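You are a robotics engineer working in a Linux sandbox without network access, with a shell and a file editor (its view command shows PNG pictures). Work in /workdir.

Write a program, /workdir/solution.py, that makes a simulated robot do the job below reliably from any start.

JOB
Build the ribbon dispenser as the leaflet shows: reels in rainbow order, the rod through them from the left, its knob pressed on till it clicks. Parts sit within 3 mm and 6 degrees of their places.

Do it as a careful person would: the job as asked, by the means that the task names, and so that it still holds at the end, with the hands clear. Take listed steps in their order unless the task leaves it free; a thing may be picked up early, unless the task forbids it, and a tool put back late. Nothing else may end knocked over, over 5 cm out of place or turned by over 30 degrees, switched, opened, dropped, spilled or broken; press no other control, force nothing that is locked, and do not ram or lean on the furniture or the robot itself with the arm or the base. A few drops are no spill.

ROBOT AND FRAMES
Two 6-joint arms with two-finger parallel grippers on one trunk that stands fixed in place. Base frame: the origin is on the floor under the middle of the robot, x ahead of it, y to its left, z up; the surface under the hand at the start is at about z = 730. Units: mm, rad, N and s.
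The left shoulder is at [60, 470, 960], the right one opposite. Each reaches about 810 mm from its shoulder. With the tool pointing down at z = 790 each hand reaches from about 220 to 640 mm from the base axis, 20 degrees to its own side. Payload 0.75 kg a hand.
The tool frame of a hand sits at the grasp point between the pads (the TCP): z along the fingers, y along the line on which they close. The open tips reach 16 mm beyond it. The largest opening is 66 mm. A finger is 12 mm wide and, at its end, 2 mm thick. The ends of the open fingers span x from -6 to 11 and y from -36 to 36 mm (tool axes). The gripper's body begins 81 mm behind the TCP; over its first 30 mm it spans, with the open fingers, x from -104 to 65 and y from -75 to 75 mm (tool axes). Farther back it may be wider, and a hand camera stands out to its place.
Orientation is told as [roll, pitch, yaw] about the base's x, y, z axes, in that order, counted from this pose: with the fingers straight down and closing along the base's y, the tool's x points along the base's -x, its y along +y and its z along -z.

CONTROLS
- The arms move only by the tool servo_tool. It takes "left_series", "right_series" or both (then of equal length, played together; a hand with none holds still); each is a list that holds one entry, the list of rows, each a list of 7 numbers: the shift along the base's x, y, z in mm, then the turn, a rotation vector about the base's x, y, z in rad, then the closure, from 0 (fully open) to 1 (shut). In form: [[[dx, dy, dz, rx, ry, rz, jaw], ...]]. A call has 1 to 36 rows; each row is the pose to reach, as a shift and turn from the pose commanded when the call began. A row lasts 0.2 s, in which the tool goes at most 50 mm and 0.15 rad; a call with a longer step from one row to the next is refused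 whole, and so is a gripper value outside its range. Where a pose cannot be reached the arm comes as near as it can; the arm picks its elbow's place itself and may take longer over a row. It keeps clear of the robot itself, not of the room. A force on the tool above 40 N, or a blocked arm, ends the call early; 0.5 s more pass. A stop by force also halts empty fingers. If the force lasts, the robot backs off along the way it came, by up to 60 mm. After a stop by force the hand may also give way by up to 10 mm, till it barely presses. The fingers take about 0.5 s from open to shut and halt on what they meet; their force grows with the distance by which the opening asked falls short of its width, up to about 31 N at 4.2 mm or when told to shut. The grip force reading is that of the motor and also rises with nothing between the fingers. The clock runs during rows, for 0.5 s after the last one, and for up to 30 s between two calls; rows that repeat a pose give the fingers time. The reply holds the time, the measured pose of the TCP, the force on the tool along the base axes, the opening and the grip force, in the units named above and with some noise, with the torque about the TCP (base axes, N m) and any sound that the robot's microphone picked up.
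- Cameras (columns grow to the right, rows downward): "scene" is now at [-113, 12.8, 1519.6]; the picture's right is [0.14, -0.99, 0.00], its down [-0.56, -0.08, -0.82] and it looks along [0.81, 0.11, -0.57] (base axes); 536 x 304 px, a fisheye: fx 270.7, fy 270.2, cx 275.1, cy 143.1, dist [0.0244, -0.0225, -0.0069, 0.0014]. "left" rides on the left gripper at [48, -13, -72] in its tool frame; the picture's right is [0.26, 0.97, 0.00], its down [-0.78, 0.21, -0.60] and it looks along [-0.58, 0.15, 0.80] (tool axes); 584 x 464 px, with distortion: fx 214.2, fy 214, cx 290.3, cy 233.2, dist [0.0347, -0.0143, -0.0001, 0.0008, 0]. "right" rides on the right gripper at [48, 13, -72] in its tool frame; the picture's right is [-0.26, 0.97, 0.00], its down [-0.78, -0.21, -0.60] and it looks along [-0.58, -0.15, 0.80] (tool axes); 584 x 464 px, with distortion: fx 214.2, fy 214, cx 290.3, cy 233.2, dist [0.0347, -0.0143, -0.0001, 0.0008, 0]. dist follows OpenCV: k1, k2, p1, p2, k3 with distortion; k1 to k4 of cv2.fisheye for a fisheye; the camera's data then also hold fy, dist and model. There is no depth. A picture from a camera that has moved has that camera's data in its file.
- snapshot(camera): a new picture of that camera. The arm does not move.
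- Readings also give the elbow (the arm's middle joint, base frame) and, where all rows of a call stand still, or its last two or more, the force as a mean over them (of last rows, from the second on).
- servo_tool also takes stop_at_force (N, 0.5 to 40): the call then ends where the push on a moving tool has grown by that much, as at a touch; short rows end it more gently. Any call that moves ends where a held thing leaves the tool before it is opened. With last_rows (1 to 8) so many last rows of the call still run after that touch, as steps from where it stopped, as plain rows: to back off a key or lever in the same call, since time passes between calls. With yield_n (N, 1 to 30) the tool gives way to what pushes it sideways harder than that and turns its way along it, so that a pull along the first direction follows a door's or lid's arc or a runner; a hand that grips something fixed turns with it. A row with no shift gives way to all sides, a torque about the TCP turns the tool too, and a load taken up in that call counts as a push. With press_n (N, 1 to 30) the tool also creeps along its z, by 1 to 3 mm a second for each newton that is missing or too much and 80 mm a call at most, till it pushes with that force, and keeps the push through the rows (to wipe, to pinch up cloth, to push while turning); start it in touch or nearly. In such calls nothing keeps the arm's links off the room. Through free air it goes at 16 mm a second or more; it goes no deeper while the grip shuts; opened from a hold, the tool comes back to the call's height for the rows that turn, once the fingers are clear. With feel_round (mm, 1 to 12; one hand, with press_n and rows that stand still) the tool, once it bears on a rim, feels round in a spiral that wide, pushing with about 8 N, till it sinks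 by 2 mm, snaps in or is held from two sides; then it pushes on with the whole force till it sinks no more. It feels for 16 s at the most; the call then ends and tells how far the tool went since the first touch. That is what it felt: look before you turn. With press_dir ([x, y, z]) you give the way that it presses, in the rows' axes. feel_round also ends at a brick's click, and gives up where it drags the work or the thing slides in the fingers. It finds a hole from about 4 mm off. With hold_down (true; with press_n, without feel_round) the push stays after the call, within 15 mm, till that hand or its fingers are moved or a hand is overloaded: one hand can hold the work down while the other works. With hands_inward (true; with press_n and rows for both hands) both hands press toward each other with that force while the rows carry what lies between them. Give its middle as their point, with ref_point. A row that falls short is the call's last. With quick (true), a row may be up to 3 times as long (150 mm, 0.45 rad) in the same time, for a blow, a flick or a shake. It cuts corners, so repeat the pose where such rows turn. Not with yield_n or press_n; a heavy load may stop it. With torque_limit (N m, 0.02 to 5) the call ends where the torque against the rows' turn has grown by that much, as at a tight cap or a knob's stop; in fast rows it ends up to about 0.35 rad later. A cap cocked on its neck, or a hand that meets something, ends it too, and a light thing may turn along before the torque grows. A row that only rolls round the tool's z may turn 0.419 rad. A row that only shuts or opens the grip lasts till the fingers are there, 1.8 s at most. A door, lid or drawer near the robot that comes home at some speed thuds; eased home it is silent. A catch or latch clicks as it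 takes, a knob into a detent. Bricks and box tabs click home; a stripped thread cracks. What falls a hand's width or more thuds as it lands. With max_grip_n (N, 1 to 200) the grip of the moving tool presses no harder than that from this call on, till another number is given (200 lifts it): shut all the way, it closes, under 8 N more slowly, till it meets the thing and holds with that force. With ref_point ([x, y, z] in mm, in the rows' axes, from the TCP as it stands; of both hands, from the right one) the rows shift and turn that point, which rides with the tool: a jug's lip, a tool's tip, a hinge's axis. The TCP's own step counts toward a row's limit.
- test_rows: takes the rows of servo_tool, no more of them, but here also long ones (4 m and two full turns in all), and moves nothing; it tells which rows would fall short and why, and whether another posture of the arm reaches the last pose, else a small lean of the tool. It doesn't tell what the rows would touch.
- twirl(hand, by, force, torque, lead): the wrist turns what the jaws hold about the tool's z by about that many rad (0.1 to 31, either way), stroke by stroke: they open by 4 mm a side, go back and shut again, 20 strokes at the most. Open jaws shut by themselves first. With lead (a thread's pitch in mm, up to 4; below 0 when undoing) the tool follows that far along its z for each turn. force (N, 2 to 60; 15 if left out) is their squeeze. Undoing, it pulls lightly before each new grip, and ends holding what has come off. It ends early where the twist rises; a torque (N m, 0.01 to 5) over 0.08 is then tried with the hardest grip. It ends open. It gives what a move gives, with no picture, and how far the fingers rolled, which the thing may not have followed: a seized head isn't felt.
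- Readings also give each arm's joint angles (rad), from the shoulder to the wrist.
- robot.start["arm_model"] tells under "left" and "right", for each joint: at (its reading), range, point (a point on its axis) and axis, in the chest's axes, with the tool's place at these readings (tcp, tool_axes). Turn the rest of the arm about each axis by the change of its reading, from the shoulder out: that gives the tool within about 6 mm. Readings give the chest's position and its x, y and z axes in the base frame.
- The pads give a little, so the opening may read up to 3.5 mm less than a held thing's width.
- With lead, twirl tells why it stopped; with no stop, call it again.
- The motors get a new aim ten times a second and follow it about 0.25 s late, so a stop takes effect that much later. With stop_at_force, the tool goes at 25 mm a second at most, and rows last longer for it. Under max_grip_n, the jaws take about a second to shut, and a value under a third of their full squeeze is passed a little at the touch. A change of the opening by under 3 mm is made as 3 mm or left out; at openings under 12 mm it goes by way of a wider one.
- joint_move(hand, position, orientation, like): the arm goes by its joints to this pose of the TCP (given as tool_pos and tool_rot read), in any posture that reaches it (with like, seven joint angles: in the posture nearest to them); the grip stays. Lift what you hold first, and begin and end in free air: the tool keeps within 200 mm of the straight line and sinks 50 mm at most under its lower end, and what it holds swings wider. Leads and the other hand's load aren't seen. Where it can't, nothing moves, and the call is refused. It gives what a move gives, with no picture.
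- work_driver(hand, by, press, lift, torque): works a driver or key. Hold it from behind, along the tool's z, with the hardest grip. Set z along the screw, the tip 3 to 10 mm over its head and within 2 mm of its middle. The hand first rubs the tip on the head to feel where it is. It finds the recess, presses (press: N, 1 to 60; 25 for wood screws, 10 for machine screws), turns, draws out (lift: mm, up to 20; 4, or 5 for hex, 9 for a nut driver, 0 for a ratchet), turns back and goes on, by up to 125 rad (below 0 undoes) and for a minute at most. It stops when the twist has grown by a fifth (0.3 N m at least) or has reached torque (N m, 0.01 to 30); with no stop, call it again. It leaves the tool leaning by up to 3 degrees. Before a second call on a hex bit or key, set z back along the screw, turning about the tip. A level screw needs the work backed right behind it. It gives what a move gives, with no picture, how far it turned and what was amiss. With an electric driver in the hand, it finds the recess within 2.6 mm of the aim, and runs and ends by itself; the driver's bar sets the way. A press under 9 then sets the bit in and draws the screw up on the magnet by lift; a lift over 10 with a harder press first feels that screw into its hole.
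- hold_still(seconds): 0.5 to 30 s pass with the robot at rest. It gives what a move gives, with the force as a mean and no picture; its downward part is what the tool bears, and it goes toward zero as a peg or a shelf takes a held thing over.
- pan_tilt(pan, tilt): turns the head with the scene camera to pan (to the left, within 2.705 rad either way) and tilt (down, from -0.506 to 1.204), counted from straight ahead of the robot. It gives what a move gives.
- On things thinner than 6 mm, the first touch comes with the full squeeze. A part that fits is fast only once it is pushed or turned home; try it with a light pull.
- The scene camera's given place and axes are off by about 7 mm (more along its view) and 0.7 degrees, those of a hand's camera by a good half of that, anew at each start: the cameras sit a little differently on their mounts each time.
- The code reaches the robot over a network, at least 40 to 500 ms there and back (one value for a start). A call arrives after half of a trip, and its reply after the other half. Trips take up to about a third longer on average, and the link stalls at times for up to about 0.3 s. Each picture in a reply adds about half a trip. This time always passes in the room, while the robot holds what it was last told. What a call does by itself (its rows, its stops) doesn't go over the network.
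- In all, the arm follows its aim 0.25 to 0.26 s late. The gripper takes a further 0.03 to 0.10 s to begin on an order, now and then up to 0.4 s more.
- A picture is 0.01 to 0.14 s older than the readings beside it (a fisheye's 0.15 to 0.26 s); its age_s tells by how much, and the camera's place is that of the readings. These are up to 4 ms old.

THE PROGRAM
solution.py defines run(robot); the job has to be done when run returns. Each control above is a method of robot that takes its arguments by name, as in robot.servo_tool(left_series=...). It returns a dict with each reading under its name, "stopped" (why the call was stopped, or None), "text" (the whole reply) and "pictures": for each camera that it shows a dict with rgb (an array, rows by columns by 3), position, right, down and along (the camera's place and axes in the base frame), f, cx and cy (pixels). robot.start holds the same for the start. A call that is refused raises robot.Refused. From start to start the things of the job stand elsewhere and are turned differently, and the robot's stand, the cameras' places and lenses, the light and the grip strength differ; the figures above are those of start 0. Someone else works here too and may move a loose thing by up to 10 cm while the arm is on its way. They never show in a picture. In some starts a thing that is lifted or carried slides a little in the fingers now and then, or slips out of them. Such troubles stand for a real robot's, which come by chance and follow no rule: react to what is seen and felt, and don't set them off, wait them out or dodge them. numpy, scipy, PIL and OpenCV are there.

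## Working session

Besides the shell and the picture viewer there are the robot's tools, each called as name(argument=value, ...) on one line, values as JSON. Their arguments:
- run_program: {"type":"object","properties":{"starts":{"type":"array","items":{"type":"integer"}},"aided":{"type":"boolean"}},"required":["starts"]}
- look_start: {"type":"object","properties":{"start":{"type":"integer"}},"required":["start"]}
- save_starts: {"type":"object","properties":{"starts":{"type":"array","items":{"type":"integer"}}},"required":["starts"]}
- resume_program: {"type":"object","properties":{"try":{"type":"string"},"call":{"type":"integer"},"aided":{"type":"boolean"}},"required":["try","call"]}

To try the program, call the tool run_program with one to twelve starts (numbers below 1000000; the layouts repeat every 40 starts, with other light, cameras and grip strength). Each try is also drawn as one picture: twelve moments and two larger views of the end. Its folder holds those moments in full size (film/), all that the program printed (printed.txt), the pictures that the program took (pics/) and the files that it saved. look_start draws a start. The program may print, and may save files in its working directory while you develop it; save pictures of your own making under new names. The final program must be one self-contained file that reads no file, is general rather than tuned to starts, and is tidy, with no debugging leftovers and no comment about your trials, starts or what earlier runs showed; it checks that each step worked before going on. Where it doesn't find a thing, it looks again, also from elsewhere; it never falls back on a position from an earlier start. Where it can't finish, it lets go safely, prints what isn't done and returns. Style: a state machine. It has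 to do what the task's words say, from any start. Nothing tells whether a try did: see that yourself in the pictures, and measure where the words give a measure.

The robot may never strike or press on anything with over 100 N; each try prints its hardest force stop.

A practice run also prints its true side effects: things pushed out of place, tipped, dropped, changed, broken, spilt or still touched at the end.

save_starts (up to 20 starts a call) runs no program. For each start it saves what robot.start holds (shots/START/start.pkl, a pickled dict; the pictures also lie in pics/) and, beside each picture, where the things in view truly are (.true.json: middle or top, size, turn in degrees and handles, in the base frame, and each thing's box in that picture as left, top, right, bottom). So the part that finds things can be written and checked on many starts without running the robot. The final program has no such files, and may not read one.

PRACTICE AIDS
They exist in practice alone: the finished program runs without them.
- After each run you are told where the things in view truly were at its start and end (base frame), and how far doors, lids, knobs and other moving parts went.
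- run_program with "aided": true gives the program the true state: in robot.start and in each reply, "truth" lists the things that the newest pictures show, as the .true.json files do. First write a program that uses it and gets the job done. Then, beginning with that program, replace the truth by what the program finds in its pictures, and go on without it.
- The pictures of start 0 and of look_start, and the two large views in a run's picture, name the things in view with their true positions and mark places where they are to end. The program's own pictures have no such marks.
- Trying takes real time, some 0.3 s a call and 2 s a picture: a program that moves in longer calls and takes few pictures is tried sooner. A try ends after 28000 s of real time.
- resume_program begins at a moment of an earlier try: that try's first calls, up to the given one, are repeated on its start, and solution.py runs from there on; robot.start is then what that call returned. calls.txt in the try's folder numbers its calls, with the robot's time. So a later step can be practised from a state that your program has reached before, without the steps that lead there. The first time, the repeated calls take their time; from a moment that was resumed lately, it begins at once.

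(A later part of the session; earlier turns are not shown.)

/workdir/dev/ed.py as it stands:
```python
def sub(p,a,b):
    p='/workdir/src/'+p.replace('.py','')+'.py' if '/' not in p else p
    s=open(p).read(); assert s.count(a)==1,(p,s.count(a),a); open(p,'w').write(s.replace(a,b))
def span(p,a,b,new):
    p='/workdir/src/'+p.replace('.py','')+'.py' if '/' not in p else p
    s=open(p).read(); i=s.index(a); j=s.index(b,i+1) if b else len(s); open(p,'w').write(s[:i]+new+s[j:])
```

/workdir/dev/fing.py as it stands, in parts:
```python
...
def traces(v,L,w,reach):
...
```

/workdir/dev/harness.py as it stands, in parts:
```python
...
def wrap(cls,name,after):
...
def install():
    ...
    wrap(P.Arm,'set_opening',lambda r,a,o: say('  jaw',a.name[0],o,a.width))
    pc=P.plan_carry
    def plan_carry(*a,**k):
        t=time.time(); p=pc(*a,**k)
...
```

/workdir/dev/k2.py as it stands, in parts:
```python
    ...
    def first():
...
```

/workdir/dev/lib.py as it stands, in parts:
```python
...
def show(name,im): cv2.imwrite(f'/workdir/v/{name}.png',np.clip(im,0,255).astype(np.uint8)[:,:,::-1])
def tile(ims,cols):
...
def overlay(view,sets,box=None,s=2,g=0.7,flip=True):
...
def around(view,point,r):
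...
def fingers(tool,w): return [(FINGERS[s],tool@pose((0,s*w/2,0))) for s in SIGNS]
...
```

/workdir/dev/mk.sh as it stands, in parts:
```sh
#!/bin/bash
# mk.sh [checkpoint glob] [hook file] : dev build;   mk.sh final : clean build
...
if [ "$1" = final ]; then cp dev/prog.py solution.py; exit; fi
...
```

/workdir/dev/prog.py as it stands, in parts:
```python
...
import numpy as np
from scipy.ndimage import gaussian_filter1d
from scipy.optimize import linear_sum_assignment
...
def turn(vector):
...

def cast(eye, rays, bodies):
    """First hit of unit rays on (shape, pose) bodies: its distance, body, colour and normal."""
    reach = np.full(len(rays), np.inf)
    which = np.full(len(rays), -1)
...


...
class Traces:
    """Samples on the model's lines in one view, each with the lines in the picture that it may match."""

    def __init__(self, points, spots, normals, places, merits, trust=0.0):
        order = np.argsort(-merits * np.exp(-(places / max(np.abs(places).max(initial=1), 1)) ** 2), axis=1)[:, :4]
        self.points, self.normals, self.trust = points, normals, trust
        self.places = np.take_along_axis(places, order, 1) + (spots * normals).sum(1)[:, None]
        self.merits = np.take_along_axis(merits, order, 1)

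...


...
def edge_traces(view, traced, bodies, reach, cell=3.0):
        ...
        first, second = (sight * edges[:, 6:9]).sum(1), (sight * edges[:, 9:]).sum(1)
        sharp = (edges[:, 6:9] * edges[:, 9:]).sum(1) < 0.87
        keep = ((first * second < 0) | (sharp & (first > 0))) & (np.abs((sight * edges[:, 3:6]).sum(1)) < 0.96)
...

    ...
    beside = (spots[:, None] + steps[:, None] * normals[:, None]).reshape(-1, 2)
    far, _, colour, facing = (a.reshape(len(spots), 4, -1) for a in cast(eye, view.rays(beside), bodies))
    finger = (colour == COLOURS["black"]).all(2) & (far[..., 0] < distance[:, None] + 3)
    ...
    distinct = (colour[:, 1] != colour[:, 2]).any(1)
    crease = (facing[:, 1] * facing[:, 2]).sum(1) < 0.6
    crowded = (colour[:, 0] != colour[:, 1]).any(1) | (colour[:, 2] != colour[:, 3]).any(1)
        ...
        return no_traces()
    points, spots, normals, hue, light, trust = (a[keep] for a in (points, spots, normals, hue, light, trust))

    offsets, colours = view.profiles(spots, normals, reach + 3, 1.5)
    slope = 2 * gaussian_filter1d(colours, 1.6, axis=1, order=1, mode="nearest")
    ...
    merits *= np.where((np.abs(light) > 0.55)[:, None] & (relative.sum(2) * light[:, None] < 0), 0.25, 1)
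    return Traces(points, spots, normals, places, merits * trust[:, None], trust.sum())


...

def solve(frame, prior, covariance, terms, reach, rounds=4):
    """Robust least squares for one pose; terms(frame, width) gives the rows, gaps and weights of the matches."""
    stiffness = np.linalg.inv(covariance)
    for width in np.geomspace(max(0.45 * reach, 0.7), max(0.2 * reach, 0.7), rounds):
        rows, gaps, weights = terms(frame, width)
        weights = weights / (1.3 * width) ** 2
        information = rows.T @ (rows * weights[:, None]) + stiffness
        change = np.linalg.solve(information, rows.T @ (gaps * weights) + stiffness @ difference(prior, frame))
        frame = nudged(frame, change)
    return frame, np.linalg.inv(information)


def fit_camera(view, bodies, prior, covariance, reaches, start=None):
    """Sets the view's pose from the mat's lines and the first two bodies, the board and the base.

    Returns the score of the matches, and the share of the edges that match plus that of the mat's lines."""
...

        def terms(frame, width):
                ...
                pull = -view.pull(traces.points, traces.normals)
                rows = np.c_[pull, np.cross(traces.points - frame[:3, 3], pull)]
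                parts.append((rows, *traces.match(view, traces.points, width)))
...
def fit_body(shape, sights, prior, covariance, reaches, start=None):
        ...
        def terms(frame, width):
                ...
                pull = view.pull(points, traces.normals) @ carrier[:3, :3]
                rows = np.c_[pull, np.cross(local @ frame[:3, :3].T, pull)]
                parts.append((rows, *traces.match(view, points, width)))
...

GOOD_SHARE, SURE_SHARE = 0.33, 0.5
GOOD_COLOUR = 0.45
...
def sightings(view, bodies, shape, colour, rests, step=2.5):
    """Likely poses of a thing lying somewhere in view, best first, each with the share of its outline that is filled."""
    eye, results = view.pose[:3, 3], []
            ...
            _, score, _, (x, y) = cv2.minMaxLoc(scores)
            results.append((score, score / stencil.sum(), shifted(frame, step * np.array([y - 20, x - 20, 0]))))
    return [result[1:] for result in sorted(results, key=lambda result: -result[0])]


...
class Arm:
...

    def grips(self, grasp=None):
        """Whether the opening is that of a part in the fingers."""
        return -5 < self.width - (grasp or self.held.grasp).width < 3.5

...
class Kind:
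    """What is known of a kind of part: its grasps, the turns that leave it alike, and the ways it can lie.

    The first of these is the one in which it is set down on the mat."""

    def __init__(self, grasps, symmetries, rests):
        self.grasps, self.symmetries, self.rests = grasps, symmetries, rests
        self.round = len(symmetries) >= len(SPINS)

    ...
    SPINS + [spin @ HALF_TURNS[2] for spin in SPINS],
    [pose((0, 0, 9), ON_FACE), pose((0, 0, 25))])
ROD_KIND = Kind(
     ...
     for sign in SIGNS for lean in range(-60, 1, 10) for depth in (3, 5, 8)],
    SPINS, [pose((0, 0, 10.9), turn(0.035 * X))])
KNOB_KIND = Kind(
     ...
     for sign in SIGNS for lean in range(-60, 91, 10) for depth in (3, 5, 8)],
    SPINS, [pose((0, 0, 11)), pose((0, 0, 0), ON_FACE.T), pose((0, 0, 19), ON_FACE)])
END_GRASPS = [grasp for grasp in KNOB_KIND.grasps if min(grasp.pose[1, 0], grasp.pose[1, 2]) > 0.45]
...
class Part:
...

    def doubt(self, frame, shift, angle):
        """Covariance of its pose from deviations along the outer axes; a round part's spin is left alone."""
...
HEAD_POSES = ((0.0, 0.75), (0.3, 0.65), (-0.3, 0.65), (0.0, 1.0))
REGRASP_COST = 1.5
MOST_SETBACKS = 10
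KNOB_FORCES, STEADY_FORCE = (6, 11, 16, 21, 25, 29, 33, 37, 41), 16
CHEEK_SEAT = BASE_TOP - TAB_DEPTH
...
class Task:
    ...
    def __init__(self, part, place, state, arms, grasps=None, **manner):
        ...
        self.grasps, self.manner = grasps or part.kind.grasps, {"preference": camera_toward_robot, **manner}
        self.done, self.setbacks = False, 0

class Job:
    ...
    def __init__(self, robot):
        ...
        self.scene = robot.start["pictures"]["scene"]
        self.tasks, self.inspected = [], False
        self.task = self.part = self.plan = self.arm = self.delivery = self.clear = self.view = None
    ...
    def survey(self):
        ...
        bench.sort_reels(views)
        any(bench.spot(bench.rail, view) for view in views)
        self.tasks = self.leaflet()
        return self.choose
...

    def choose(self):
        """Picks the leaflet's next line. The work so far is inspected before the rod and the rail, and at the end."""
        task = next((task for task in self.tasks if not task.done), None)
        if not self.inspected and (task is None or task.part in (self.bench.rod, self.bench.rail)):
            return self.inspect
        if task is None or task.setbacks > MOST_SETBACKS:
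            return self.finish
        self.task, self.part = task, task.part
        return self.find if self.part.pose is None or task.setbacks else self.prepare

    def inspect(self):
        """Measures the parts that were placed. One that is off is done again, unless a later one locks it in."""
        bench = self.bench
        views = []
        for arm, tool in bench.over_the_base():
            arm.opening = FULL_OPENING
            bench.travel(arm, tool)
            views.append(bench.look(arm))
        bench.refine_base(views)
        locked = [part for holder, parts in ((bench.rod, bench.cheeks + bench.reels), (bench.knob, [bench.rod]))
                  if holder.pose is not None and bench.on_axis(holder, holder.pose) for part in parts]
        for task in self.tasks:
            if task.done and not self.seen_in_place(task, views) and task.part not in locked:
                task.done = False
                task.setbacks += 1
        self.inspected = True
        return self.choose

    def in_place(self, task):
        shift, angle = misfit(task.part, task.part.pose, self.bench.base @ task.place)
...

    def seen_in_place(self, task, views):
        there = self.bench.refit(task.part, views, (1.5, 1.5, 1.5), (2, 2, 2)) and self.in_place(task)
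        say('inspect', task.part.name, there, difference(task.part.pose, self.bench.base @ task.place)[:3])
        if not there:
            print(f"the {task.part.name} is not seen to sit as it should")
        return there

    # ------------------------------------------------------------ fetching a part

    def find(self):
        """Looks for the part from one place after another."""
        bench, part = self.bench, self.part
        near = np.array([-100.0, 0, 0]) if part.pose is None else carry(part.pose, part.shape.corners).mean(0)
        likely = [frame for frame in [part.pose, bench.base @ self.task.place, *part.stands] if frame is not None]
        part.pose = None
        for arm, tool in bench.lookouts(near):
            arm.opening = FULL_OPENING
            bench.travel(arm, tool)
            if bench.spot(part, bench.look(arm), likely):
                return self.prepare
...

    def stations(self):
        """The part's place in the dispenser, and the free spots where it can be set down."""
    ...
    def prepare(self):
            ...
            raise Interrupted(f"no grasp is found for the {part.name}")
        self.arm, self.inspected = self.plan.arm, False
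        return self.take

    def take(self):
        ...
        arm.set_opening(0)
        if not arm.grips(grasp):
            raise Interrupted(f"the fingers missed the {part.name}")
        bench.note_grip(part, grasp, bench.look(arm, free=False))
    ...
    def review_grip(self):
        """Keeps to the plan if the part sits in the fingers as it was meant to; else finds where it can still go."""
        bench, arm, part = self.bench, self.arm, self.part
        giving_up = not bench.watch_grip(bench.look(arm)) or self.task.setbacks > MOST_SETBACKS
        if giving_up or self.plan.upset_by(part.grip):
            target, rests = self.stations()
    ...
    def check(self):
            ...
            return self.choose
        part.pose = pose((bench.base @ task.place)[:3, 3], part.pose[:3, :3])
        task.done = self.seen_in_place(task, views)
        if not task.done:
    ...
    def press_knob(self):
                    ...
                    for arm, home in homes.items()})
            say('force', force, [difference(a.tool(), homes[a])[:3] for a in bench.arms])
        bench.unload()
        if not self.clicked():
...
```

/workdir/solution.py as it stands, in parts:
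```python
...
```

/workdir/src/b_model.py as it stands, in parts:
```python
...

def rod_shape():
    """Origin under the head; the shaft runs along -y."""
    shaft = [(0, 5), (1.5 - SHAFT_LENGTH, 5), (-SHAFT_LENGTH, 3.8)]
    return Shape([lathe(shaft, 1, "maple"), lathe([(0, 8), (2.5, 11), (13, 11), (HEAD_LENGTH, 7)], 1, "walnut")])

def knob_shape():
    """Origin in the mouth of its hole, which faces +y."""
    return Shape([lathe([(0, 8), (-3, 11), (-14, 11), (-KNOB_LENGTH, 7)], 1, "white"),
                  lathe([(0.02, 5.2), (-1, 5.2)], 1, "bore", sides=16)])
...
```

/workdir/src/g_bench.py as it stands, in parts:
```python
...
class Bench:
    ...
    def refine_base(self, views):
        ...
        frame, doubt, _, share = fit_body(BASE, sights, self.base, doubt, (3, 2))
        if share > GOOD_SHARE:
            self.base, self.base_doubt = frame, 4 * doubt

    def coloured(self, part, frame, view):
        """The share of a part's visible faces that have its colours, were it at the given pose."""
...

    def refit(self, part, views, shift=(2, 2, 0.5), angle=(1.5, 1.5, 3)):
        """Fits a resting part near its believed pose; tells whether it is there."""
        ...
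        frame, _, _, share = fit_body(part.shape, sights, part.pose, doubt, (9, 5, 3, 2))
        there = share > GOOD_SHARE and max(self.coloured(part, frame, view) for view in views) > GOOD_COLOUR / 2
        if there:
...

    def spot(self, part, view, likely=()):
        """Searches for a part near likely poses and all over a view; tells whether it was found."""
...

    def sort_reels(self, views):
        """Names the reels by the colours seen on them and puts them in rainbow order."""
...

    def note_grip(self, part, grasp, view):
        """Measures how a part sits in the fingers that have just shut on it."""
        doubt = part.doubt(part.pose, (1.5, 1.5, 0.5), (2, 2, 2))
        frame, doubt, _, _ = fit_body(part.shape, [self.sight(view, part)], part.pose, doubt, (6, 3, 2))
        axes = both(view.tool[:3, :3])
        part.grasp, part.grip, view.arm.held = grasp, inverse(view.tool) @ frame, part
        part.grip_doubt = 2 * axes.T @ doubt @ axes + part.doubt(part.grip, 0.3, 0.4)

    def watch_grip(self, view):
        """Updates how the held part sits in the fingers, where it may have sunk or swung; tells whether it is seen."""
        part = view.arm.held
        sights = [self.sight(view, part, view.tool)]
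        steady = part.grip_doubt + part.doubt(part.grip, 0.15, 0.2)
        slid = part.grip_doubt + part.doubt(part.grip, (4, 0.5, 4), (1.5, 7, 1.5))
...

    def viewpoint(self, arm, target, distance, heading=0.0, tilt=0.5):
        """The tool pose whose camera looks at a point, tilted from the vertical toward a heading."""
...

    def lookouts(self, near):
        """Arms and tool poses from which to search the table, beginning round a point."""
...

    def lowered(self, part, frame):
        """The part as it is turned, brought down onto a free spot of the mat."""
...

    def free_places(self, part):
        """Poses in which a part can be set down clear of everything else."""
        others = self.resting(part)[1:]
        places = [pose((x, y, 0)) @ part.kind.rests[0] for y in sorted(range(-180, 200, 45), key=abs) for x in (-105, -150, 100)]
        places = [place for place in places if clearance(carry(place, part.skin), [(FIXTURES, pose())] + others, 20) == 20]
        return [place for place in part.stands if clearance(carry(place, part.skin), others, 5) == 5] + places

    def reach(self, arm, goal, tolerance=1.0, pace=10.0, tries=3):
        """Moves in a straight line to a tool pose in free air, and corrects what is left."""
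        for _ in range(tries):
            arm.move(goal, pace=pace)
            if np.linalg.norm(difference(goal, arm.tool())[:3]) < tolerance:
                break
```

```bash
cd /workdir; rm -rf src_034; cp -r src src_034; cd dev; cat > u.py <<'E'
from ed import *
f='c_vision'
sub(f,'''    """Samples on the model's lines in one view, each with the lines in the picture that it may match."""

    def __init__(self, points, spots, normals, places, merits, trust=0.0):''','''    """Samples on the model's lines in one view, each with the lines in the picture that it may match.

    Outward is +1 or -1 where a sample's normal leaves or enters its body's outline."""

    def __init__(self, points, spots, normals, places, merits, trust=0.0, outward=0):''')
sub(f,'''        self.points, self.normals, self.trust = points, normals, trust
''','''        self.points, self.normals, self.trust = points, normals, trust
        self.outward = np.broadcast_to(outward, len(points))
''')
sub(f,"far, _, colour, facing = (a","far, which, colour, facing = (a")
sub(f,"crease = (facing[:, 1] * facing[:, 2]).sum(1) < 0.6","crease = (facing[:, 1] * facing[:, 2]).sum(1) < CREASE")
sub(f,"(edges[:, 6:9] * edges[:, 9:]).sum(1) < 0.87","(edges[:, 6:9] * edges[:, 9:]).sum(1) < CREASE")
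sub(f,'''    points, spots, normals, hue, light, trust = (a[keep] for a in (points, spots, normals, hue, light, trust))
''','''    points, spots, normals, hue, light, trust = (a[keep] for a in (points, spots, normals, hue, light, trust))
    outward = np.isin(which[keep, 1:3, 0], traced) @ [1, -1]
''')
sub(f,"merits * trust[:, None], trust.sum())","merits * trust[:, None], trust.sum(), outward)")
span(f,"def solve(","def fit_camera",'''def solve(frame, prior, covariance, terms, reach, rounds=4):
    """Robust least squares for one pose; terms(frame, width) gives the rows, gaps and weights of the matches.

    The rows' last column allows for outlines that all look a little wider or narrower than they are."""
    stiffness = block_diag(np.linalg.inv(covariance), OUTLINE_DOUBT ** -2)
    for width in np.geomspace(max(0.45 * reach, 0.7), max(0.2 * reach, 0.7), rounds):
        rows, gaps, weights = terms(frame, width)
        weights = weights / (1.3 * width) ** 2
        information = rows.T @ (rows * weights[:, None]) + stiffness
        change = np.linalg.solve(information, rows.T @ (gaps * weights) + stiffness[:, :6] @ difference(prior, frame))
        frame = nudged(frame, change[:6])
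    return frame, np.linalg.inv(information)[:6, :6]


''')
sub(f,"np.cross(traces.points - frame[:3, 3], pull)]","np.cross(traces.points - frame[:3, 3], pull), traces.outward]")
sub(f,"np.cross(local @ frame[:3, :3].T, pull)]","np.cross(local @ frame[:3, :3].T, pull), traces.outward]")
sub(f,'''seeing

def cast''','''seeing

CREASE = 0.87
OUTLINE_DOUBT = 0.3


def cast''')
sub('a_geometry',"from scipy.ndimage","from scipy.linalg import block_diag\nfrom scipy.ndimage")
E
PYTHONPATH=. python3 u.py; cat > t38.py <<'E'
# re-run logged fits (best per call) with the present vision code
from t35 import *
import collections,re
res=collections.defaultdict(list)
for d in sorted(glob.glob('/workdir/runs/034_*'))[int(sys.argv[1])::2]:
    F=pickle.load(open(d+'/fits.pkl','rb')); run=os.path.basename(d)
    states={}; st=None
    for l in open(d+'/trace.txt'):
        w=l.split()
        if len(w)>3 and w[2]=='STATE': st=w[3]
        elif len(w)>3 and w[2]=='fit': states.setdefault((int(w[0]),w[3]),st)
    groups=collections.defaultdict(list)
    for f in F: groups[(f[0],f[1],tuple(f[3][:3,3].round()) if len(f[2])>1 else 0)].append(f)
    cache={}
    for (n,nm,_),fs in groups.items():
        st=states.get((n,nm))
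        if st not in('take','check','inspect','offer_knob','back_rod','review_grip','set_knob') or nm=='BASE' or (run[9:] in('25','34','18','20') and n>255): continue
        f=max(fs,key=lambda f:f[6][2]); sights=[]
        for vn,b,c in f[2]:
            if vn not in cache: cache={k:cache[k] for k in list(cache)[-4:]}; cache[vn]=load(run,vn)[0]
            sights.append((cache[vn],[(eval(a),fr) for a,fr in b],c))
        r=fit_body(eval(nm),sights,f[3],f[4],f[5],f[6][0] if len(fs)>1 else None)
        res[(nm[:5],st,len(f[5]))].append((run,n,f[6][3],r[3],f[6][2],r[2],difference(f[6][0],f[3]),difference(r[0],f[3]),f[6][0],r[0]))
pickle.dump(dict(res),open(f'/tmp/t38_{sys.argv[1]}.pkl','wb'))
E
cat > t39.py <<'E'
import pickle,numpy as np,collections
np.set_printoptions(precision=2,suppress=True,linewidth=200)
res=collections.defaultdict(list)
for i in (0,1):
    for k,v in pickle.load(open(f'/tmp/t38_{i}.pkl','rb')).items(): res[k]+=v
for k,v in sorted(res.items()):
    a=np.array([x[2:6] for x in v]); d0=np.array([x[6][:3] for x in v]); d1=np.array([x[7][:3] for x in v])
    print(*k,len(v),'share',np.percentile(a[:,0],[0,10,50]),np.percentile(a[:,1],[0,10,50]),'score %.0f %.0f'%tuple(np.median(a[:,2:],0)),'rms',np.sqrt((d0**2).mean(0)),np.sqrt((d1**2).mean(0)))
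E
./mk.sh; export OMP_NUM_THREADS=1 OPENBLAS_NUM_THREADS=1; time (python3 t38.py 0 & python3 t38.py 1; wait); python3 t39.py
```

```text
CHEEK check 4 35 share [0.49 0.62 0.67] [0.48 0.62 0.67] score 99 99 rms [0.63 0.64 0.27] [0.56 0.7  0.21]
CHEEK inspect 4 48 share [0.31 0.65 0.72] [0.3  0.64 0.72] score 144 145 rms [0.32 0.44 0.18] [0.33 0.45 0.18]
CHEEK review_grip 2 13 share [0.52 0.58 0.64] [0.53 0.57 0.63] score 78 78 rms [0.18 0.14 0.24] [0.18 0.14 0.24]
CHEEK review_grip 5 25 share [0.35 0.5  0.63] [0.32 0.46 0.62] score 76 77 rms [1.27 0.25 0.75] [1.36 0.2  0.43]
CHEEK take 3 35 share [0.17 0.5  0.59] [0.17 0.5  0.59] score 64 67 rms [0.36 0.36 0.13] [0.35 0.36 0.13]
CHEEK take 4 70 share [0.53 0.63 0.67] [0.54 0.62 0.66] score 99 100 rms [0.25 0.22 0.11] [0.25 0.2  0.1 ]
KNOB check 4 7 share [0.58 0.62 0.7 ] [0.55 0.56 0.66] score 32 36 rms [0.92 0.41 0.93] [0.9  0.5  0.41]
KNOB inspect 4 14 share [0.59 0.6  0.65] [0.55 0.57 0.62] score 21 21 rms [0.15 0.16 0.13] [0.15 0.15 0.13]
KNOB offer_knob 2 2 share [0.7  0.7  0.72] [0.59 0.6  0.61] score 22 23 rms [0.11 0.04 0.19] [0.06 0.02 0.1 ]
KNOB offer_knob 5 5 share [0.53 0.62 0.77] [0.47 0.54 0.66] score 22 23 rms [1.48 0.07 2.54] [1.46 0.05 2.45]
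KNOB review_grip 5 7 share [0.69 0.69 0.73] [0.57 0.58 0.62] score 21 22 rms [1.32 0.1  2.42] [1.22 0.09 2.2 ]
KNOB set_knob 5 7 share [0.72 0.75 0.77] [0.61 0.64 0.69] score 23 24 rms [1.31 0.03 2.25] [1.27 0.04 2.06]
KNOB take 3 7 share [0.64 0.65 0.68] [0.51 0.53 0.54] score 19 19 rms [0.62 0.2  0.21] [0.63 0.2  0.1 ]
KNOB take 4 14 share [0.56 0.57 0.68] [0.48 0.53 0.61] score 26 27 rms [1.   0.17 0.07] [1.01 0.17 0.03]
RAIL check 4 7 share [0.63 0.66 0.7 ] [0.63 0.65 0.71] score 146 144 rms [0.37 0.32 0.33] [0.34 0.36 0.52]
RAIL inspect 4 7 share [0.69 0.69 0.71] [0.68 0.69 0.71] score 268 267 rms [0.54 0.14 0.55] [0.34 0.16 0.43]
RAIL review_grip 2 4 share [0.65 0.66 0.69] [0.65 0.65 0.68] score 109 109 rms [0.05 0.04 0.14] [0.05 0.03 0.11]
RAIL review_grip 5 4 share [0.67 0.68 0.71] [0.67 0.68 0.7 ] score 105 105 rms [0.08 0.07 3.59] [0.1  0.07 3.56]
RAIL take 3 7 share [0.56 0.62 0.69] [0.55 0.61 0.69] score 117 118 rms [0.53 0.28 0.26] [0.53 0.28 0.23]
RAIL take 4 15 share [0.03 0.64 0.78] [0.03 0.59 0.76] score 158 164 rms [0.23 0.15 0.2 ] [0.21 0.15 0.08]
REELS check 4 65 share [0.51 0.59 0.73] [0.51 0.59 0.73] score 120 120 rms [0.3  0.6  0.79] [0.3  0.56 0.78]
REELS inspect 4 144 share [0.47 0.52 0.6 ] [0.46 0.52 0.59] score 102 102 rms [0.26 0.37 0.5 ] [0.25 0.36 0.54]
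REELS review_grip 2 25 share [0.56 0.62 0.71] [0.55 0.61 0.71] score 191 191 rms [0.12 0.04 0.1 ] [0.13 0.04 0.12]
REELS review_grip 5 45 share [0.55 0.59 0.69] [0.53 0.59 0.68] score 185 182 rms [2.02 0.1  6.09] [2.15 0.11 6.18]
REELS take 3 65 share [0.51 0.6  0.7 ] [0.49 0.59 0.7 ] score 169 169 rms [0.34 0.43 0.39] [0.35 0.43 0.37]
REELS take 4 131 share [0.53 0.63 0.71] [0.53 0.62 0.71] score 159 159 rms [0.13 0.13 0.29] [0.13 0.13 0.19]
ROD back_rod 4 7 share [0.42 0.47 0.55] [0.39 0.43 0.51] score 19 22 rms [0.29 0.75 0.05] [0.29 0.67 0.05]
ROD check 4 7 share [0.43 0.44 0.55] [0.43 0.45 0.52] score 19 23 rms [0.82 0.63 0.75] [0.79 0.75 0.67]
ROD inspect 4 14 share [0.32 0.43 0.62] [0.32 0.41 0.58] score 28 28 rms [0.47 0.78 0.76] [0.48 0.8  0.68]
ROD offer_knob 4 7 share [0.4  0.4  0.47] [0.35 0.38 0.42] score 10 12 rms [0.22 0.76 0.01] [0.25 0.78 0.02]
ROD review_grip 2 3 share [0.66 0.66 0.68] [0.63 0.64 0.66] score 70 74 rms [0.18 0.1  0.34] [0.23 0.1  0.39]
ROD review_grip 5 6 share [0.65 0.66 0.7 ] [0.61 0.62 0.67] score 69 70 rms [1.05 0.16 2.78] [0.94 0.2  3.28]
ROD take 3 9 share [0.62 0.63 0.72] [0.58 0.6  0.68] score 54 57 rms [0.61 0.26 0.19] [0.62 0.26 0.22]
ROD take 4 18 share [0.66 0.68 0.75] [0.65 0.67 0.73] score 83 86 rms [0.09 0.21 0.04] [0.09 0.39 0.06]
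real	0m31.814s
user	0m53.225s
sys	0m1.360s
```

```bash
cd /workdir/dev; export OMP_NUM_THREADS=1 OPENBLAS_NUM_THREADS=1; cat > t40.py <<'E'
from t35 import *
res=[]
for i in (0,1):
    for k,v in pickle.load(open(f'/tmp/t38_{i}.pkl','rb')).items():
        if k[0]==sys.argv[1] and k[1] in sys.argv[2].split(','): res+=v
ims=[]
for run,n,*r in res[::max(1,len(res)//12)][:12]:
    F=pickle.load(open(f'/workdir/runs/{run}/fits.pkl','rb')); f=[f for f in F if f[0]==n and f[1]==sys.argv[1]][0]
    vn,b,c=f[2][-1]; v=load(run,vn)[0]; fr=c@r[-1]; sh=eval(f[1])
    t=edge_traces(v,[0],[(sh,fr)]+[(eval(a),x) for a,x in b],2,2.0)
    ims.append(overlay(v,[t],around(v,carry(fr,(0,-9 if sh is KNOB else 9,0)),40),5,1.0))
show('a',tile(ims,4))
E
python3 t40.py KNOB take,check,set_knob
```

```text
(no output)
```

View /workdir/v/a.png

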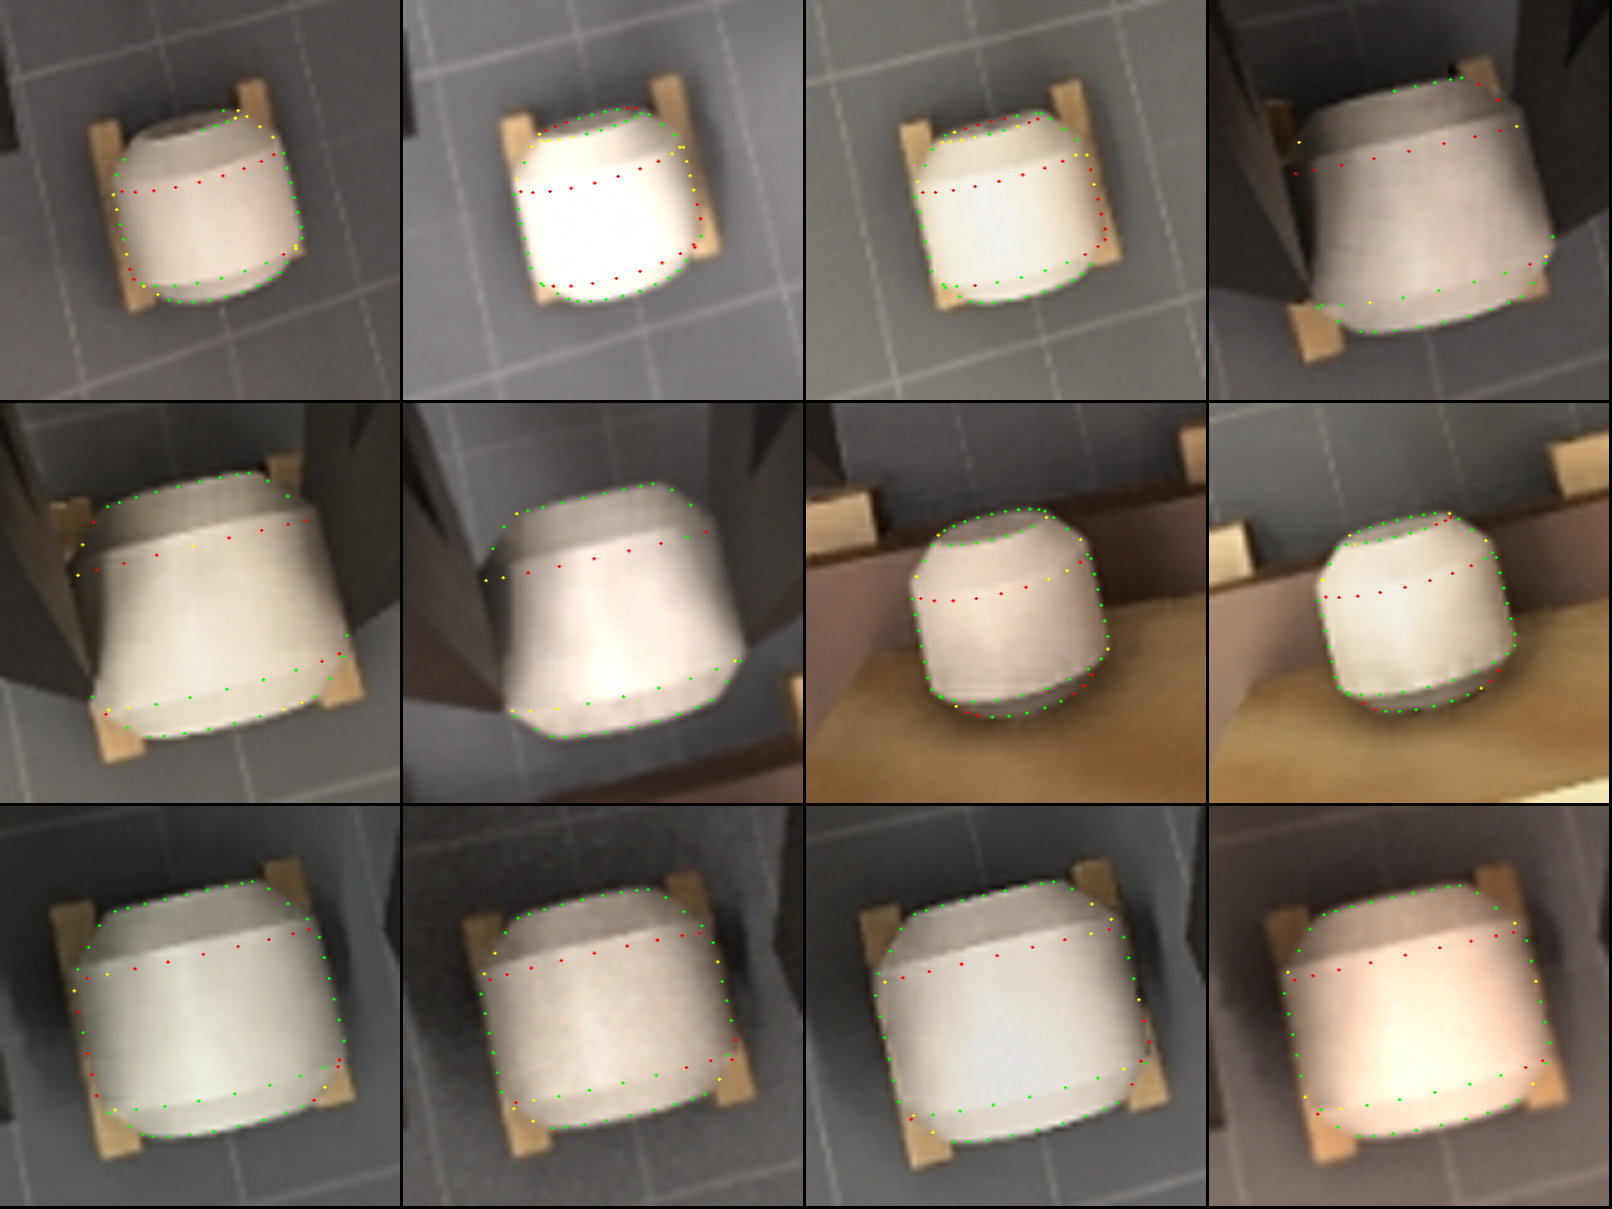

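```bash
cd /workdir/dev; export OMP_NUM_THREADS=1 OPENBLAS_NUM_THREADS=1; cat > t41.py <<'E'
from t35 import *
name=sys.argv[1]; res=[]
for i in (0,1):
    for k,v in pickle.load(open(f'/tmp/t38_{i}.pkl','rb')).items():
        if k[0]==name and k[1]!='review_grip': res+=v
cases=[];FF={}
for run,n,*r in res:
    if run not in FF: FF[run]=[f for f in pickle.load(open(f'/workdir/runs/{run}/fits.pkl','rb')) if f[1]==name]
    f=[f for f in FF[run] if f[0]==n][0]
    cases.append(([(load(run,vn)[0],[(eval(a),x) for a,x in b],c) for vn,b,c in f[2]],f[3],f[4],r[-1]))
cases=cases[::2] if len(cases)>50 else cases
def shape(p):
    if name=='KNOB': return Shape([lathe([(0,p[0]),(-p[1],p[2]),(-p[3],p[2]),(-p[4],p[5])],1,'white'),lathe([(0.02,5.2),(-1,5.2)],1,'bore',sides=16)])
    return Shape([lathe([(0,5),(1.5-SHAFT_LENGTH,5),(-SHAFT_LENGTH,3.8)],1,'maple'),lathe([(0,p[0]),(p[1],p[2]),(p[3],p[2]),(p[4],p[5])],1,'walnut')])
def val(p):
    s=shape(p); return np.mean([fit_body(s,si,pr,cov,(3,2),st)[3] for si,pr,cov,st in cases])
p=np.array([8,3,11,15,19,7.] if name=='KNOB' else [8,2.5,11,13,18,7.]); best=val(p); print(len(cases),p,best)
for step in (.5,.5,.25):
    for j in range(6):
        for s in (1,-1):
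            while True:
                q=p.copy(); q[j]+=s*step; v=val(q)
                if v>best+.001: p,best=q,v
                else: break
    print(name,p,best,flush=True)
E
python3 t41.py KNOB & python3 t41.py ROD; wait
```

```text
28 [ 8.  3. 11. 15. 19.  7.] 0.6537250941165771
KNOB [ 8.  3. 11. 15. 19.  7.] 0.6537250941165771
KNOB [ 8.  3. 11. 15. 19.  7.] 0.6537250941165771
31 [ 8.   2.5 11.  13.  18.   7. ] 0.5904366016330538
ROD [ 8.5  2.  11.  14.  18.   7. ] 0.6386306818408382
KNOB [ 8.    3.   11.   15.   19.    6.75] 0.6577614197311844
ROD [ 9.  2. 11. 14. 18.  7.] 0.6402537457564115
ROD [ 9.    2.25 11.   14.   18.    7.  ] 0.6430974979273035
```

```bash
cd /workdir/dev; cat t30.py; cat > u.py <<'E'
from ed import *
sub('b_model' if 'def rod_shape' in open('/workdir/src/b_model.py').read() else 'a_geometry',"[(0, 8), (2.5, 11), (13, 11), (HEAD_LENGTH, 7)]","[(0, 9), (2, 11), (14, 11), (HEAD_LENGTH, 7)]")
sub('b_model',"(-14, 11), (-KNOB_LENGTH, 7)","(-15, 11), (-KNOB_LENGTH, 7)")
f='d_search'
sub(f,'''"""Likely poses of a thing lying somewhere in view, best first, each with the share of its outline that is filled."""''',
 '''"""Likely poses of a thing lying somewhere in view, each with a score for how well its colour fills its outline."""''')
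sub(f,'''            results.append((score, score / stencil.sum(), shifted(frame, step * np.array([y - 20, x - 20, 0]))))
    return [result[1:] for result in sorted(results, key=lambda result: -result[0])]
''','''            if score > 0.05 * stencil.sum():
                results.append((score, shifted(frame, step * np.array([y - 20, x - 20, 0]))))
    least = 0.5 * max((score for score, _ in results), default=0)
    return [result for result in results if result[0] > least]
''')
f='g_bench'
span(f,"    def spot(","    def sort_reels",'''    def spot(self, part, views, likely=(), least=FAIR_SHARE):
        """Searches for a part near likely poses and all over the views; tells whether it was found."""
        sights, guesses, best = [self.sight(view, part) for view in views], [], 0
        lying = [found for view, bodies, _ in sights
                 for found in sightings(view, bodies, part.shape, part.colour, part.kind.rests)]
        for _, frame in sorted(lying, key=lambda found: -found[0]):
            if len(guesses) < 36 and all(np.greater(misfit(part, frame, other), (8, 14)).any() for other in guesses):
                guesses.append(frame)
        doubts = [((5, 5, 1), (2, 2, 8))] * len(guesses) + [(4, 5)] * len(likely)
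        for frame, doubt in zip([*guesses, *likely], doubts):
            frame, _, score, share = fit_body(part.shape, sights, frame, part.doubt(frame, *doubt), (12, 8, 5, 3, 2))
            if score * share > best and share > least and self.coloured(part, frame, views) > GOOD_COLOUR:
                part.pose, best = frame, score * share
        return best > 0

    def search(self, part, near, likely=()):
        """Looks for a part from one place after another, and measures it from close by; tells whether it was found."""
        spots = sorted(((x, y, 0) for x in (-110, 60) for y in range(-330, 400, 140)),
                       key=lambda spot: np.linalg.norm(near - spot))
        wishes = [(near * [1, 1, 0], 215, heading) for heading in (0, 1.2, -1.2)]
        wishes += [(spot, 215, heading, 0.5) for heading in (0, 1.4, -1.4) for spot in spots]
        part.pose = None
        for view in self.views(wishes):
            if self.spot(part, [view], likely, POOR_SHARE):
                close = self.views([(part.middle(), 160, heading, 0.6) for heading in (0, 1.3, -1.3)])
                if self.spot(part, [view, *close], [part.pose, *likely]):
                    return True
                part.pose = None
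        return False

''')
span(f,"    def coloured(","    def refit",'''    def coloured(self, part, frame, views):
        """The largest share of a part's visible faces that have its colours, were it at the given pose."""
        faces = [face_colours(view, part.shape, frame, self.sight(view, part)[1]) for view in views]
        return max(resembles(view, seen, colours).sum() / (len(seen) + 5) for view, (seen, colours) in zip(views, faces))

''')
sub(f,"share > GOOD_SHARE and max(self.coloured(part, frame, view) for view in views) > GOOD_COLOUR / 2","share > part.kind.least_share and self.coloured(part, frame, views) > GOOD_COLOUR / 2")
span(f,"    def note_grip(","    def watch_grip",'''    def note_grip(self, part, grasp, view):
        """Measures how a part sits in the fingers that have just shut on it, and so have centred it."""
        aside = carry(inverse(view.tool) @ part.pose, grasp.pose[:3, 3])[1]
        frame = shifted(part.pose, -aside * view.tool[:3, 1])
        doubt = part.doubt(frame, (1.5, 1.5, 0.5), (2, 2, 2))
        fit = fit_body(part.shape, [self.sight(view, part)], frame, doubt, (10, 6, 3, 2))
        if fit[3] > part.kind.least_share:
            frame, doubt = fit[:2]
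        axes = both(view.tool[:3, :3])
        part.grasp, part.grip, view.arm.held = grasp, inverse(view.tool) @ frame, part
        part.grip_doubt = 2 * axes.T @ doubt @ axes + part.doubt(part.grip, 0.3, 0.4)

''')
sub(f,'''        if share > GOOD_SHARE:
            part.grip, part.grip_doubt = grip, 2 * doubt
        return share > GOOD_SHARE
''','''        if share > part.kind.least_share:
            part.grip, part.grip_doubt = grip, 2 * doubt
        return share > part.kind.least_share
''')
sub(f,"if share > GOOD_SHARE:\n            self.base","if share > FAIR_SHARE:\n            self.base")
span(f,"    def lookouts(","    def lowered",'''    def views(self, wishes):
        """Pictures of points, each from as near the wished distance and direction as an empty hand can get."""
        for target, distance, heading, tilt in wishes:
            options = []
            for arm, farther, more in itertools.product(self.arms, (0, 35, 70), (0, 0.2, 0.45)):
                arm.opening = FULL_OPENING
                tool = self.viewpoint(arm, target, distance + farther, heading, tilt + more)
                cost = posture_cost(arm, tool) + 0.006 * farther + 0.8 * more + 0.5 * (arm not in self.working)
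                options.append((cost, arm, tool))
            for cost, arm, tool in sorted(options, key=lambda option: option[0]):
                if cost < np.inf and self.room(arm, arm.joints(tool)) > 15:
                    self.travel(arm, tool)
                    yield self.look(arm)
                    break

''')
sub(f,"(near * [1, 1, 0], 215, heading) for","(near * [1, 1, 0], 215, heading, 0.45) for")
sub(f,"def viewpoint(self, arm, target, distance, heading=0.0, tilt=0.5)","def viewpoint(self, arm, target, distance, heading, tilt)")
span(f,"    def free_places(","    def reach",'''    def free_places(self, part):
        """Poses in which a part can be set down clear of everything else, the roomier ones first."""
        others, places = self.resting(part)[1:], []
        spots = [pose((x, y, 0)) @ part.kind.rests[0] for y in sorted(range(-195, 200, 15), key=abs)
                 for x in (-105, -90, -120, -150, -135, -165, -75, 100)]
        rooms = [clearance(carry(spot, part.skin), [(FIXTURES, pose())] + others, 20) for spot in spots]
        for room, spot in sorted(zip(rooms, spots), key=lambda pair: -pair[0]):
            if room > 8 and all(np.linalg.norm(spot - place) > 40 for place in places):
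                places.append(spot)
        return [stand for stand in part.stands if clearance(carry(stand, part.skin), others, 5) == 5] + places

''')
sub('d_search',"GOOD_SHARE, SURE_SHARE = 0.33, 0.5","POOR_SHARE, FAIR_SHARE, SURE_SHARE = 0.3, 0.45, 0.52")
f='f_parts'
sub(f,'''    """What is known of a kind of part: its grasps, the turns that leave it alike, and the ways it can lie.

    The first of these is the one in which it is set down on the mat."""

    def __init__(self, grasps, symmetries, rests):
        self.grasps, self.symmetries, self.rests = grasps, symmetries, rests
''','''    """What is known of a kind of part: its grasps, the turns that leave it alike, the ways it can lie
    (first the one in which it is set down), and the share of its edges that must match for it to count as seen."""

    def __init__(self, grasps, symmetries, rests, least_share=FAIR_SHARE):
        self.grasps, self.symmetries, self.rests, self.least_share = grasps, symmetries, rests, least_share
''')
sub(f,"[pose((0, 0, 9), ON_FACE), pose((0, 0, 25))])","[pose((0, 0, 9), ON_FACE), pose((0, 0, 25))], 0.35)")
sub(f,"turn(0.035 * X))])","turn(0.035 * X))], POOR_SHARE)")
sub(f,"pose((0, 0, 19), ON_FACE)])","pose((0, 0, 19), ON_FACE)], 0.35)")
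sub(f,'''    def doubt(self, frame, shift, angle):''','''    def middle(self):
        return carry(self.pose, self.shape.lows.min(0) + self.shape.highs.max(0)) / 2 + self.pose[:3, 3] / 2

    def doubt(self, frame, shift, angle):''')
sub(f,"carry(self.pose, self.shape.lows.min(0) + self.shape.highs.max(0)) / 2 + self.pose[:3, 3] / 2","carry(self.pose, (self.shape.lows.min(0) + self.shape.highs.max(0)) / 2)")
f='h_job'
sub(f,'''        any(bench.spot(bench.rail, view) for view in views)
''','''        if not bench.spot(bench.rail, views):
            bench.search(bench.rail, FRONT)
''')
sub(f,"REGRASP_COST = 1.5\nMOST_SETBACKS = 10\n","FRONT = np.array([-110.0, 0, 0])\nREGRASP_COST = 1.5\nMOST_SETBACKS, MOST_MISSES = 10, 3\n")
span(f,"    def choose(","    def in_place",'''    def choose(self):
        """Picks the leaflet's next line. The work so far is inspected before each new kind of part, and at the end."""
        task = next((task for task in self.tasks if not task.done), None)
        if not self.inspected and (task is None or task.part.kind is not self.part.kind):
            return self.inspect
        if task is None or max(task.setbacks, task.takes) > MOST_SETBACKS:
            return self.finish
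        self.task, self.part = task, task.part
        return self.find if self.part.pose is None or task.setbacks else self.prepare

    def inspect(self):
        """Measures the parts that were placed. One that is off is done again, unless a later one locks it in."""
        bench = self.bench
        ends = (-85, 0, 85) if bench.right in bench.working else (85, 0, -85)
        views = list(bench.views([((0, y, 55), 170, 0, 0.5) for y in ends]))
        bench.refine_base(views)
        locked = [part for holder, parts in ((bench.rod, bench.cheeks + bench.reels), (bench.knob, [bench.rod]))
                  if holder.pose is not None and bench.on_axis(holder, holder.pose) for part in parts]
        for task in self.tasks:
            if task.done and not self.seen_in_place(task, views) and task.part not in locked:
                task.done = False
                task.setbacks += 1
        self.inspected = True
        return self.choose

''')
sub(f,"self.tasks, self.inspected = [], False","self.tasks, self.inspected, self.misses = [], True, 0")
sub(f,"self.done, self.setbacks = False, 0","self.done, self.setbacks, self.takes = False, 0, 0")
span(f,"    def seen_in_place(","    # ------------------------------------------------------------ fetching",'''    def seen_in_place(self, task, views):
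        part = task.part
        part.pose = pose((self.bench.base @ task.place)[:3, 3], part.pose[:3, :3])
        there = self.bench.refit(part, views, (1.5, 1.5, 1.5), (2, 2, 2)) and self.in_place(task)
        if not there:
            print(f"the {part.name} is not seen to sit as it should")
        return there

''')
sub(f,"        part.pose = pose((bench.base @ task.place)[:3, 3], part.pose[:3, :3])\n        task.done","        task.done")
span(f,"    def find(self)","    def stations",'''    def find(self):
        """Searches for the part, beginning where it was last seen."""
        part = self.part
        likely = [frame for frame in [part.pose, self.bench.base @ self.task.place, *part.stands] if frame is not None]
        if self.bench.search(part, FRONT if part.pose is None else part.middle(), likely):
            return self.prepare
        print(f"the {part.name} is nowhere to be seen")
        return self.finish

''')
sub(f,"self.arm, self.inspected = self.plan.arm, False\n","self.arm, self.inspected, self.misses = self.plan.arm, False, 0\n        task.takes += 1\n")
sub(f,'''        if not arm.grips(grasp):
''','''        if not -2.8 < arm.width - grasp.width < 1.5:
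''')
sub(f,"        giving_up = not bench.watch_grip(bench.look(arm)) or self.task.setbacks > MOST_SETBACKS\n",
 "        seen = bench.watch_grip(bench.look(arm))\n        giving_up = not seen or self.misses >= MOST_MISSES or self.task.setbacks > MOST_SETBACKS\n")
sub(f,'''        bench, arm, part = self.bench, self.arm, self.part
        if part is bench.rod and bench.on_axis''','''        bench, arm, part = self.bench, self.arm, self.part
        self.misses += 1
        if part is bench.rod and bench.on_axis''')
sub(f,"            say('force', force, [difference(a.tool(), homes[a])[:3] for a in bench.arms])\n","")
sub('e_arm','''    def grips(self, grasp=None):
        """Whether the opening is that of a part in the fingers."""
        return -5 < self.width - (grasp or self.held.grasp).width < 3.5''','''    def grips(self):
        """Whether the opening is still that of the part in the fingers."""
        return -5 < self.width - self.held.grasp.width < 3.5''')
sub('/workdir/dev/harness.py',"    pc=P.plan_carry\n","""    wrap(P.Job,'seen_in_place',lambda r,j,t,v: say('inspect',t.part.name,r,P.difference(t.part.pose,j.bench.base@t.place)[:3]))
    wrap(P.Bench,'spot',lambda r,b,p,v,*a: say('spot',p.name,r,len(v),r and p.middle(),r and p.pose[:3,1]))
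    dr=P.drive
    def drive(c):
        try: dr(c)
        finally:
            if len(c)==2 and any(abs(a.force[1])>4 for a in c): say('force',max(abs(a.force[1]) for a in c),[a.tool()[:3,3] for a in c])
    P.drive=drive
    pc=P.plan_carry
""")
E
PYTHONPATH=. python3 u.py; ./mk.sh; grep -n GOOD_SHARE ../src/*
```

```text
from lib import *
def say(*a): pass
seen=set()
def desc(job):
    t=time.time()
    try: job.prepare()
    except Interrupted as e: return 'FAIL'
    pl=job.plan; T=pl.end@pl.grasp.pose
    return '%s %s%.1f off%d lean%d/%d %.0fs'%(job.delivery.__name__[:6],pl.arm.name[0],pl.cost,pl.grasp.pose[1,3],np.degrees(np.arcsin(T[1,2])),np.degrees(np.arcsin(T[0,2])),time.time()-t)
for s in range(int(sys.argv[1]),40,2):
    O=origin(s); new=tuple(O) not in seen; seen.add(tuple(O)); job=Job(Fake(s)); b=job.bench
    for a in b.arms: a.place_board(pose(O))
    job.tasks=job.leaflet(); o=''
    r=[t for t in truth(s) if t['name']=='tie rail'][0]
    b.rail.pose=pose(np.array(r['centre'])-O,turn([0,0,np.radians(r['yaw']+90)]))
    for t in job.tasks:
        job.task,job.part=t,t.part
        if t.part is b.rail or (new and t.part in(b.rod,b.knob)):
            o+=' | '+desc(job)
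            if job.delivery==job.set_down: t.part.pose=job.plan.end; o+=' > '+desc(job)
        t.part.pose=t.place
        if new and t.part is b.rod:
            st=Station(b.rod,t.place,b.obstacles(b.rod)); o+=' back %.1f'%plan_carry(st,st,[b.left],BACKING_POSES).cost
    print(s,O[:2].astype(int),o,flush=True)
```

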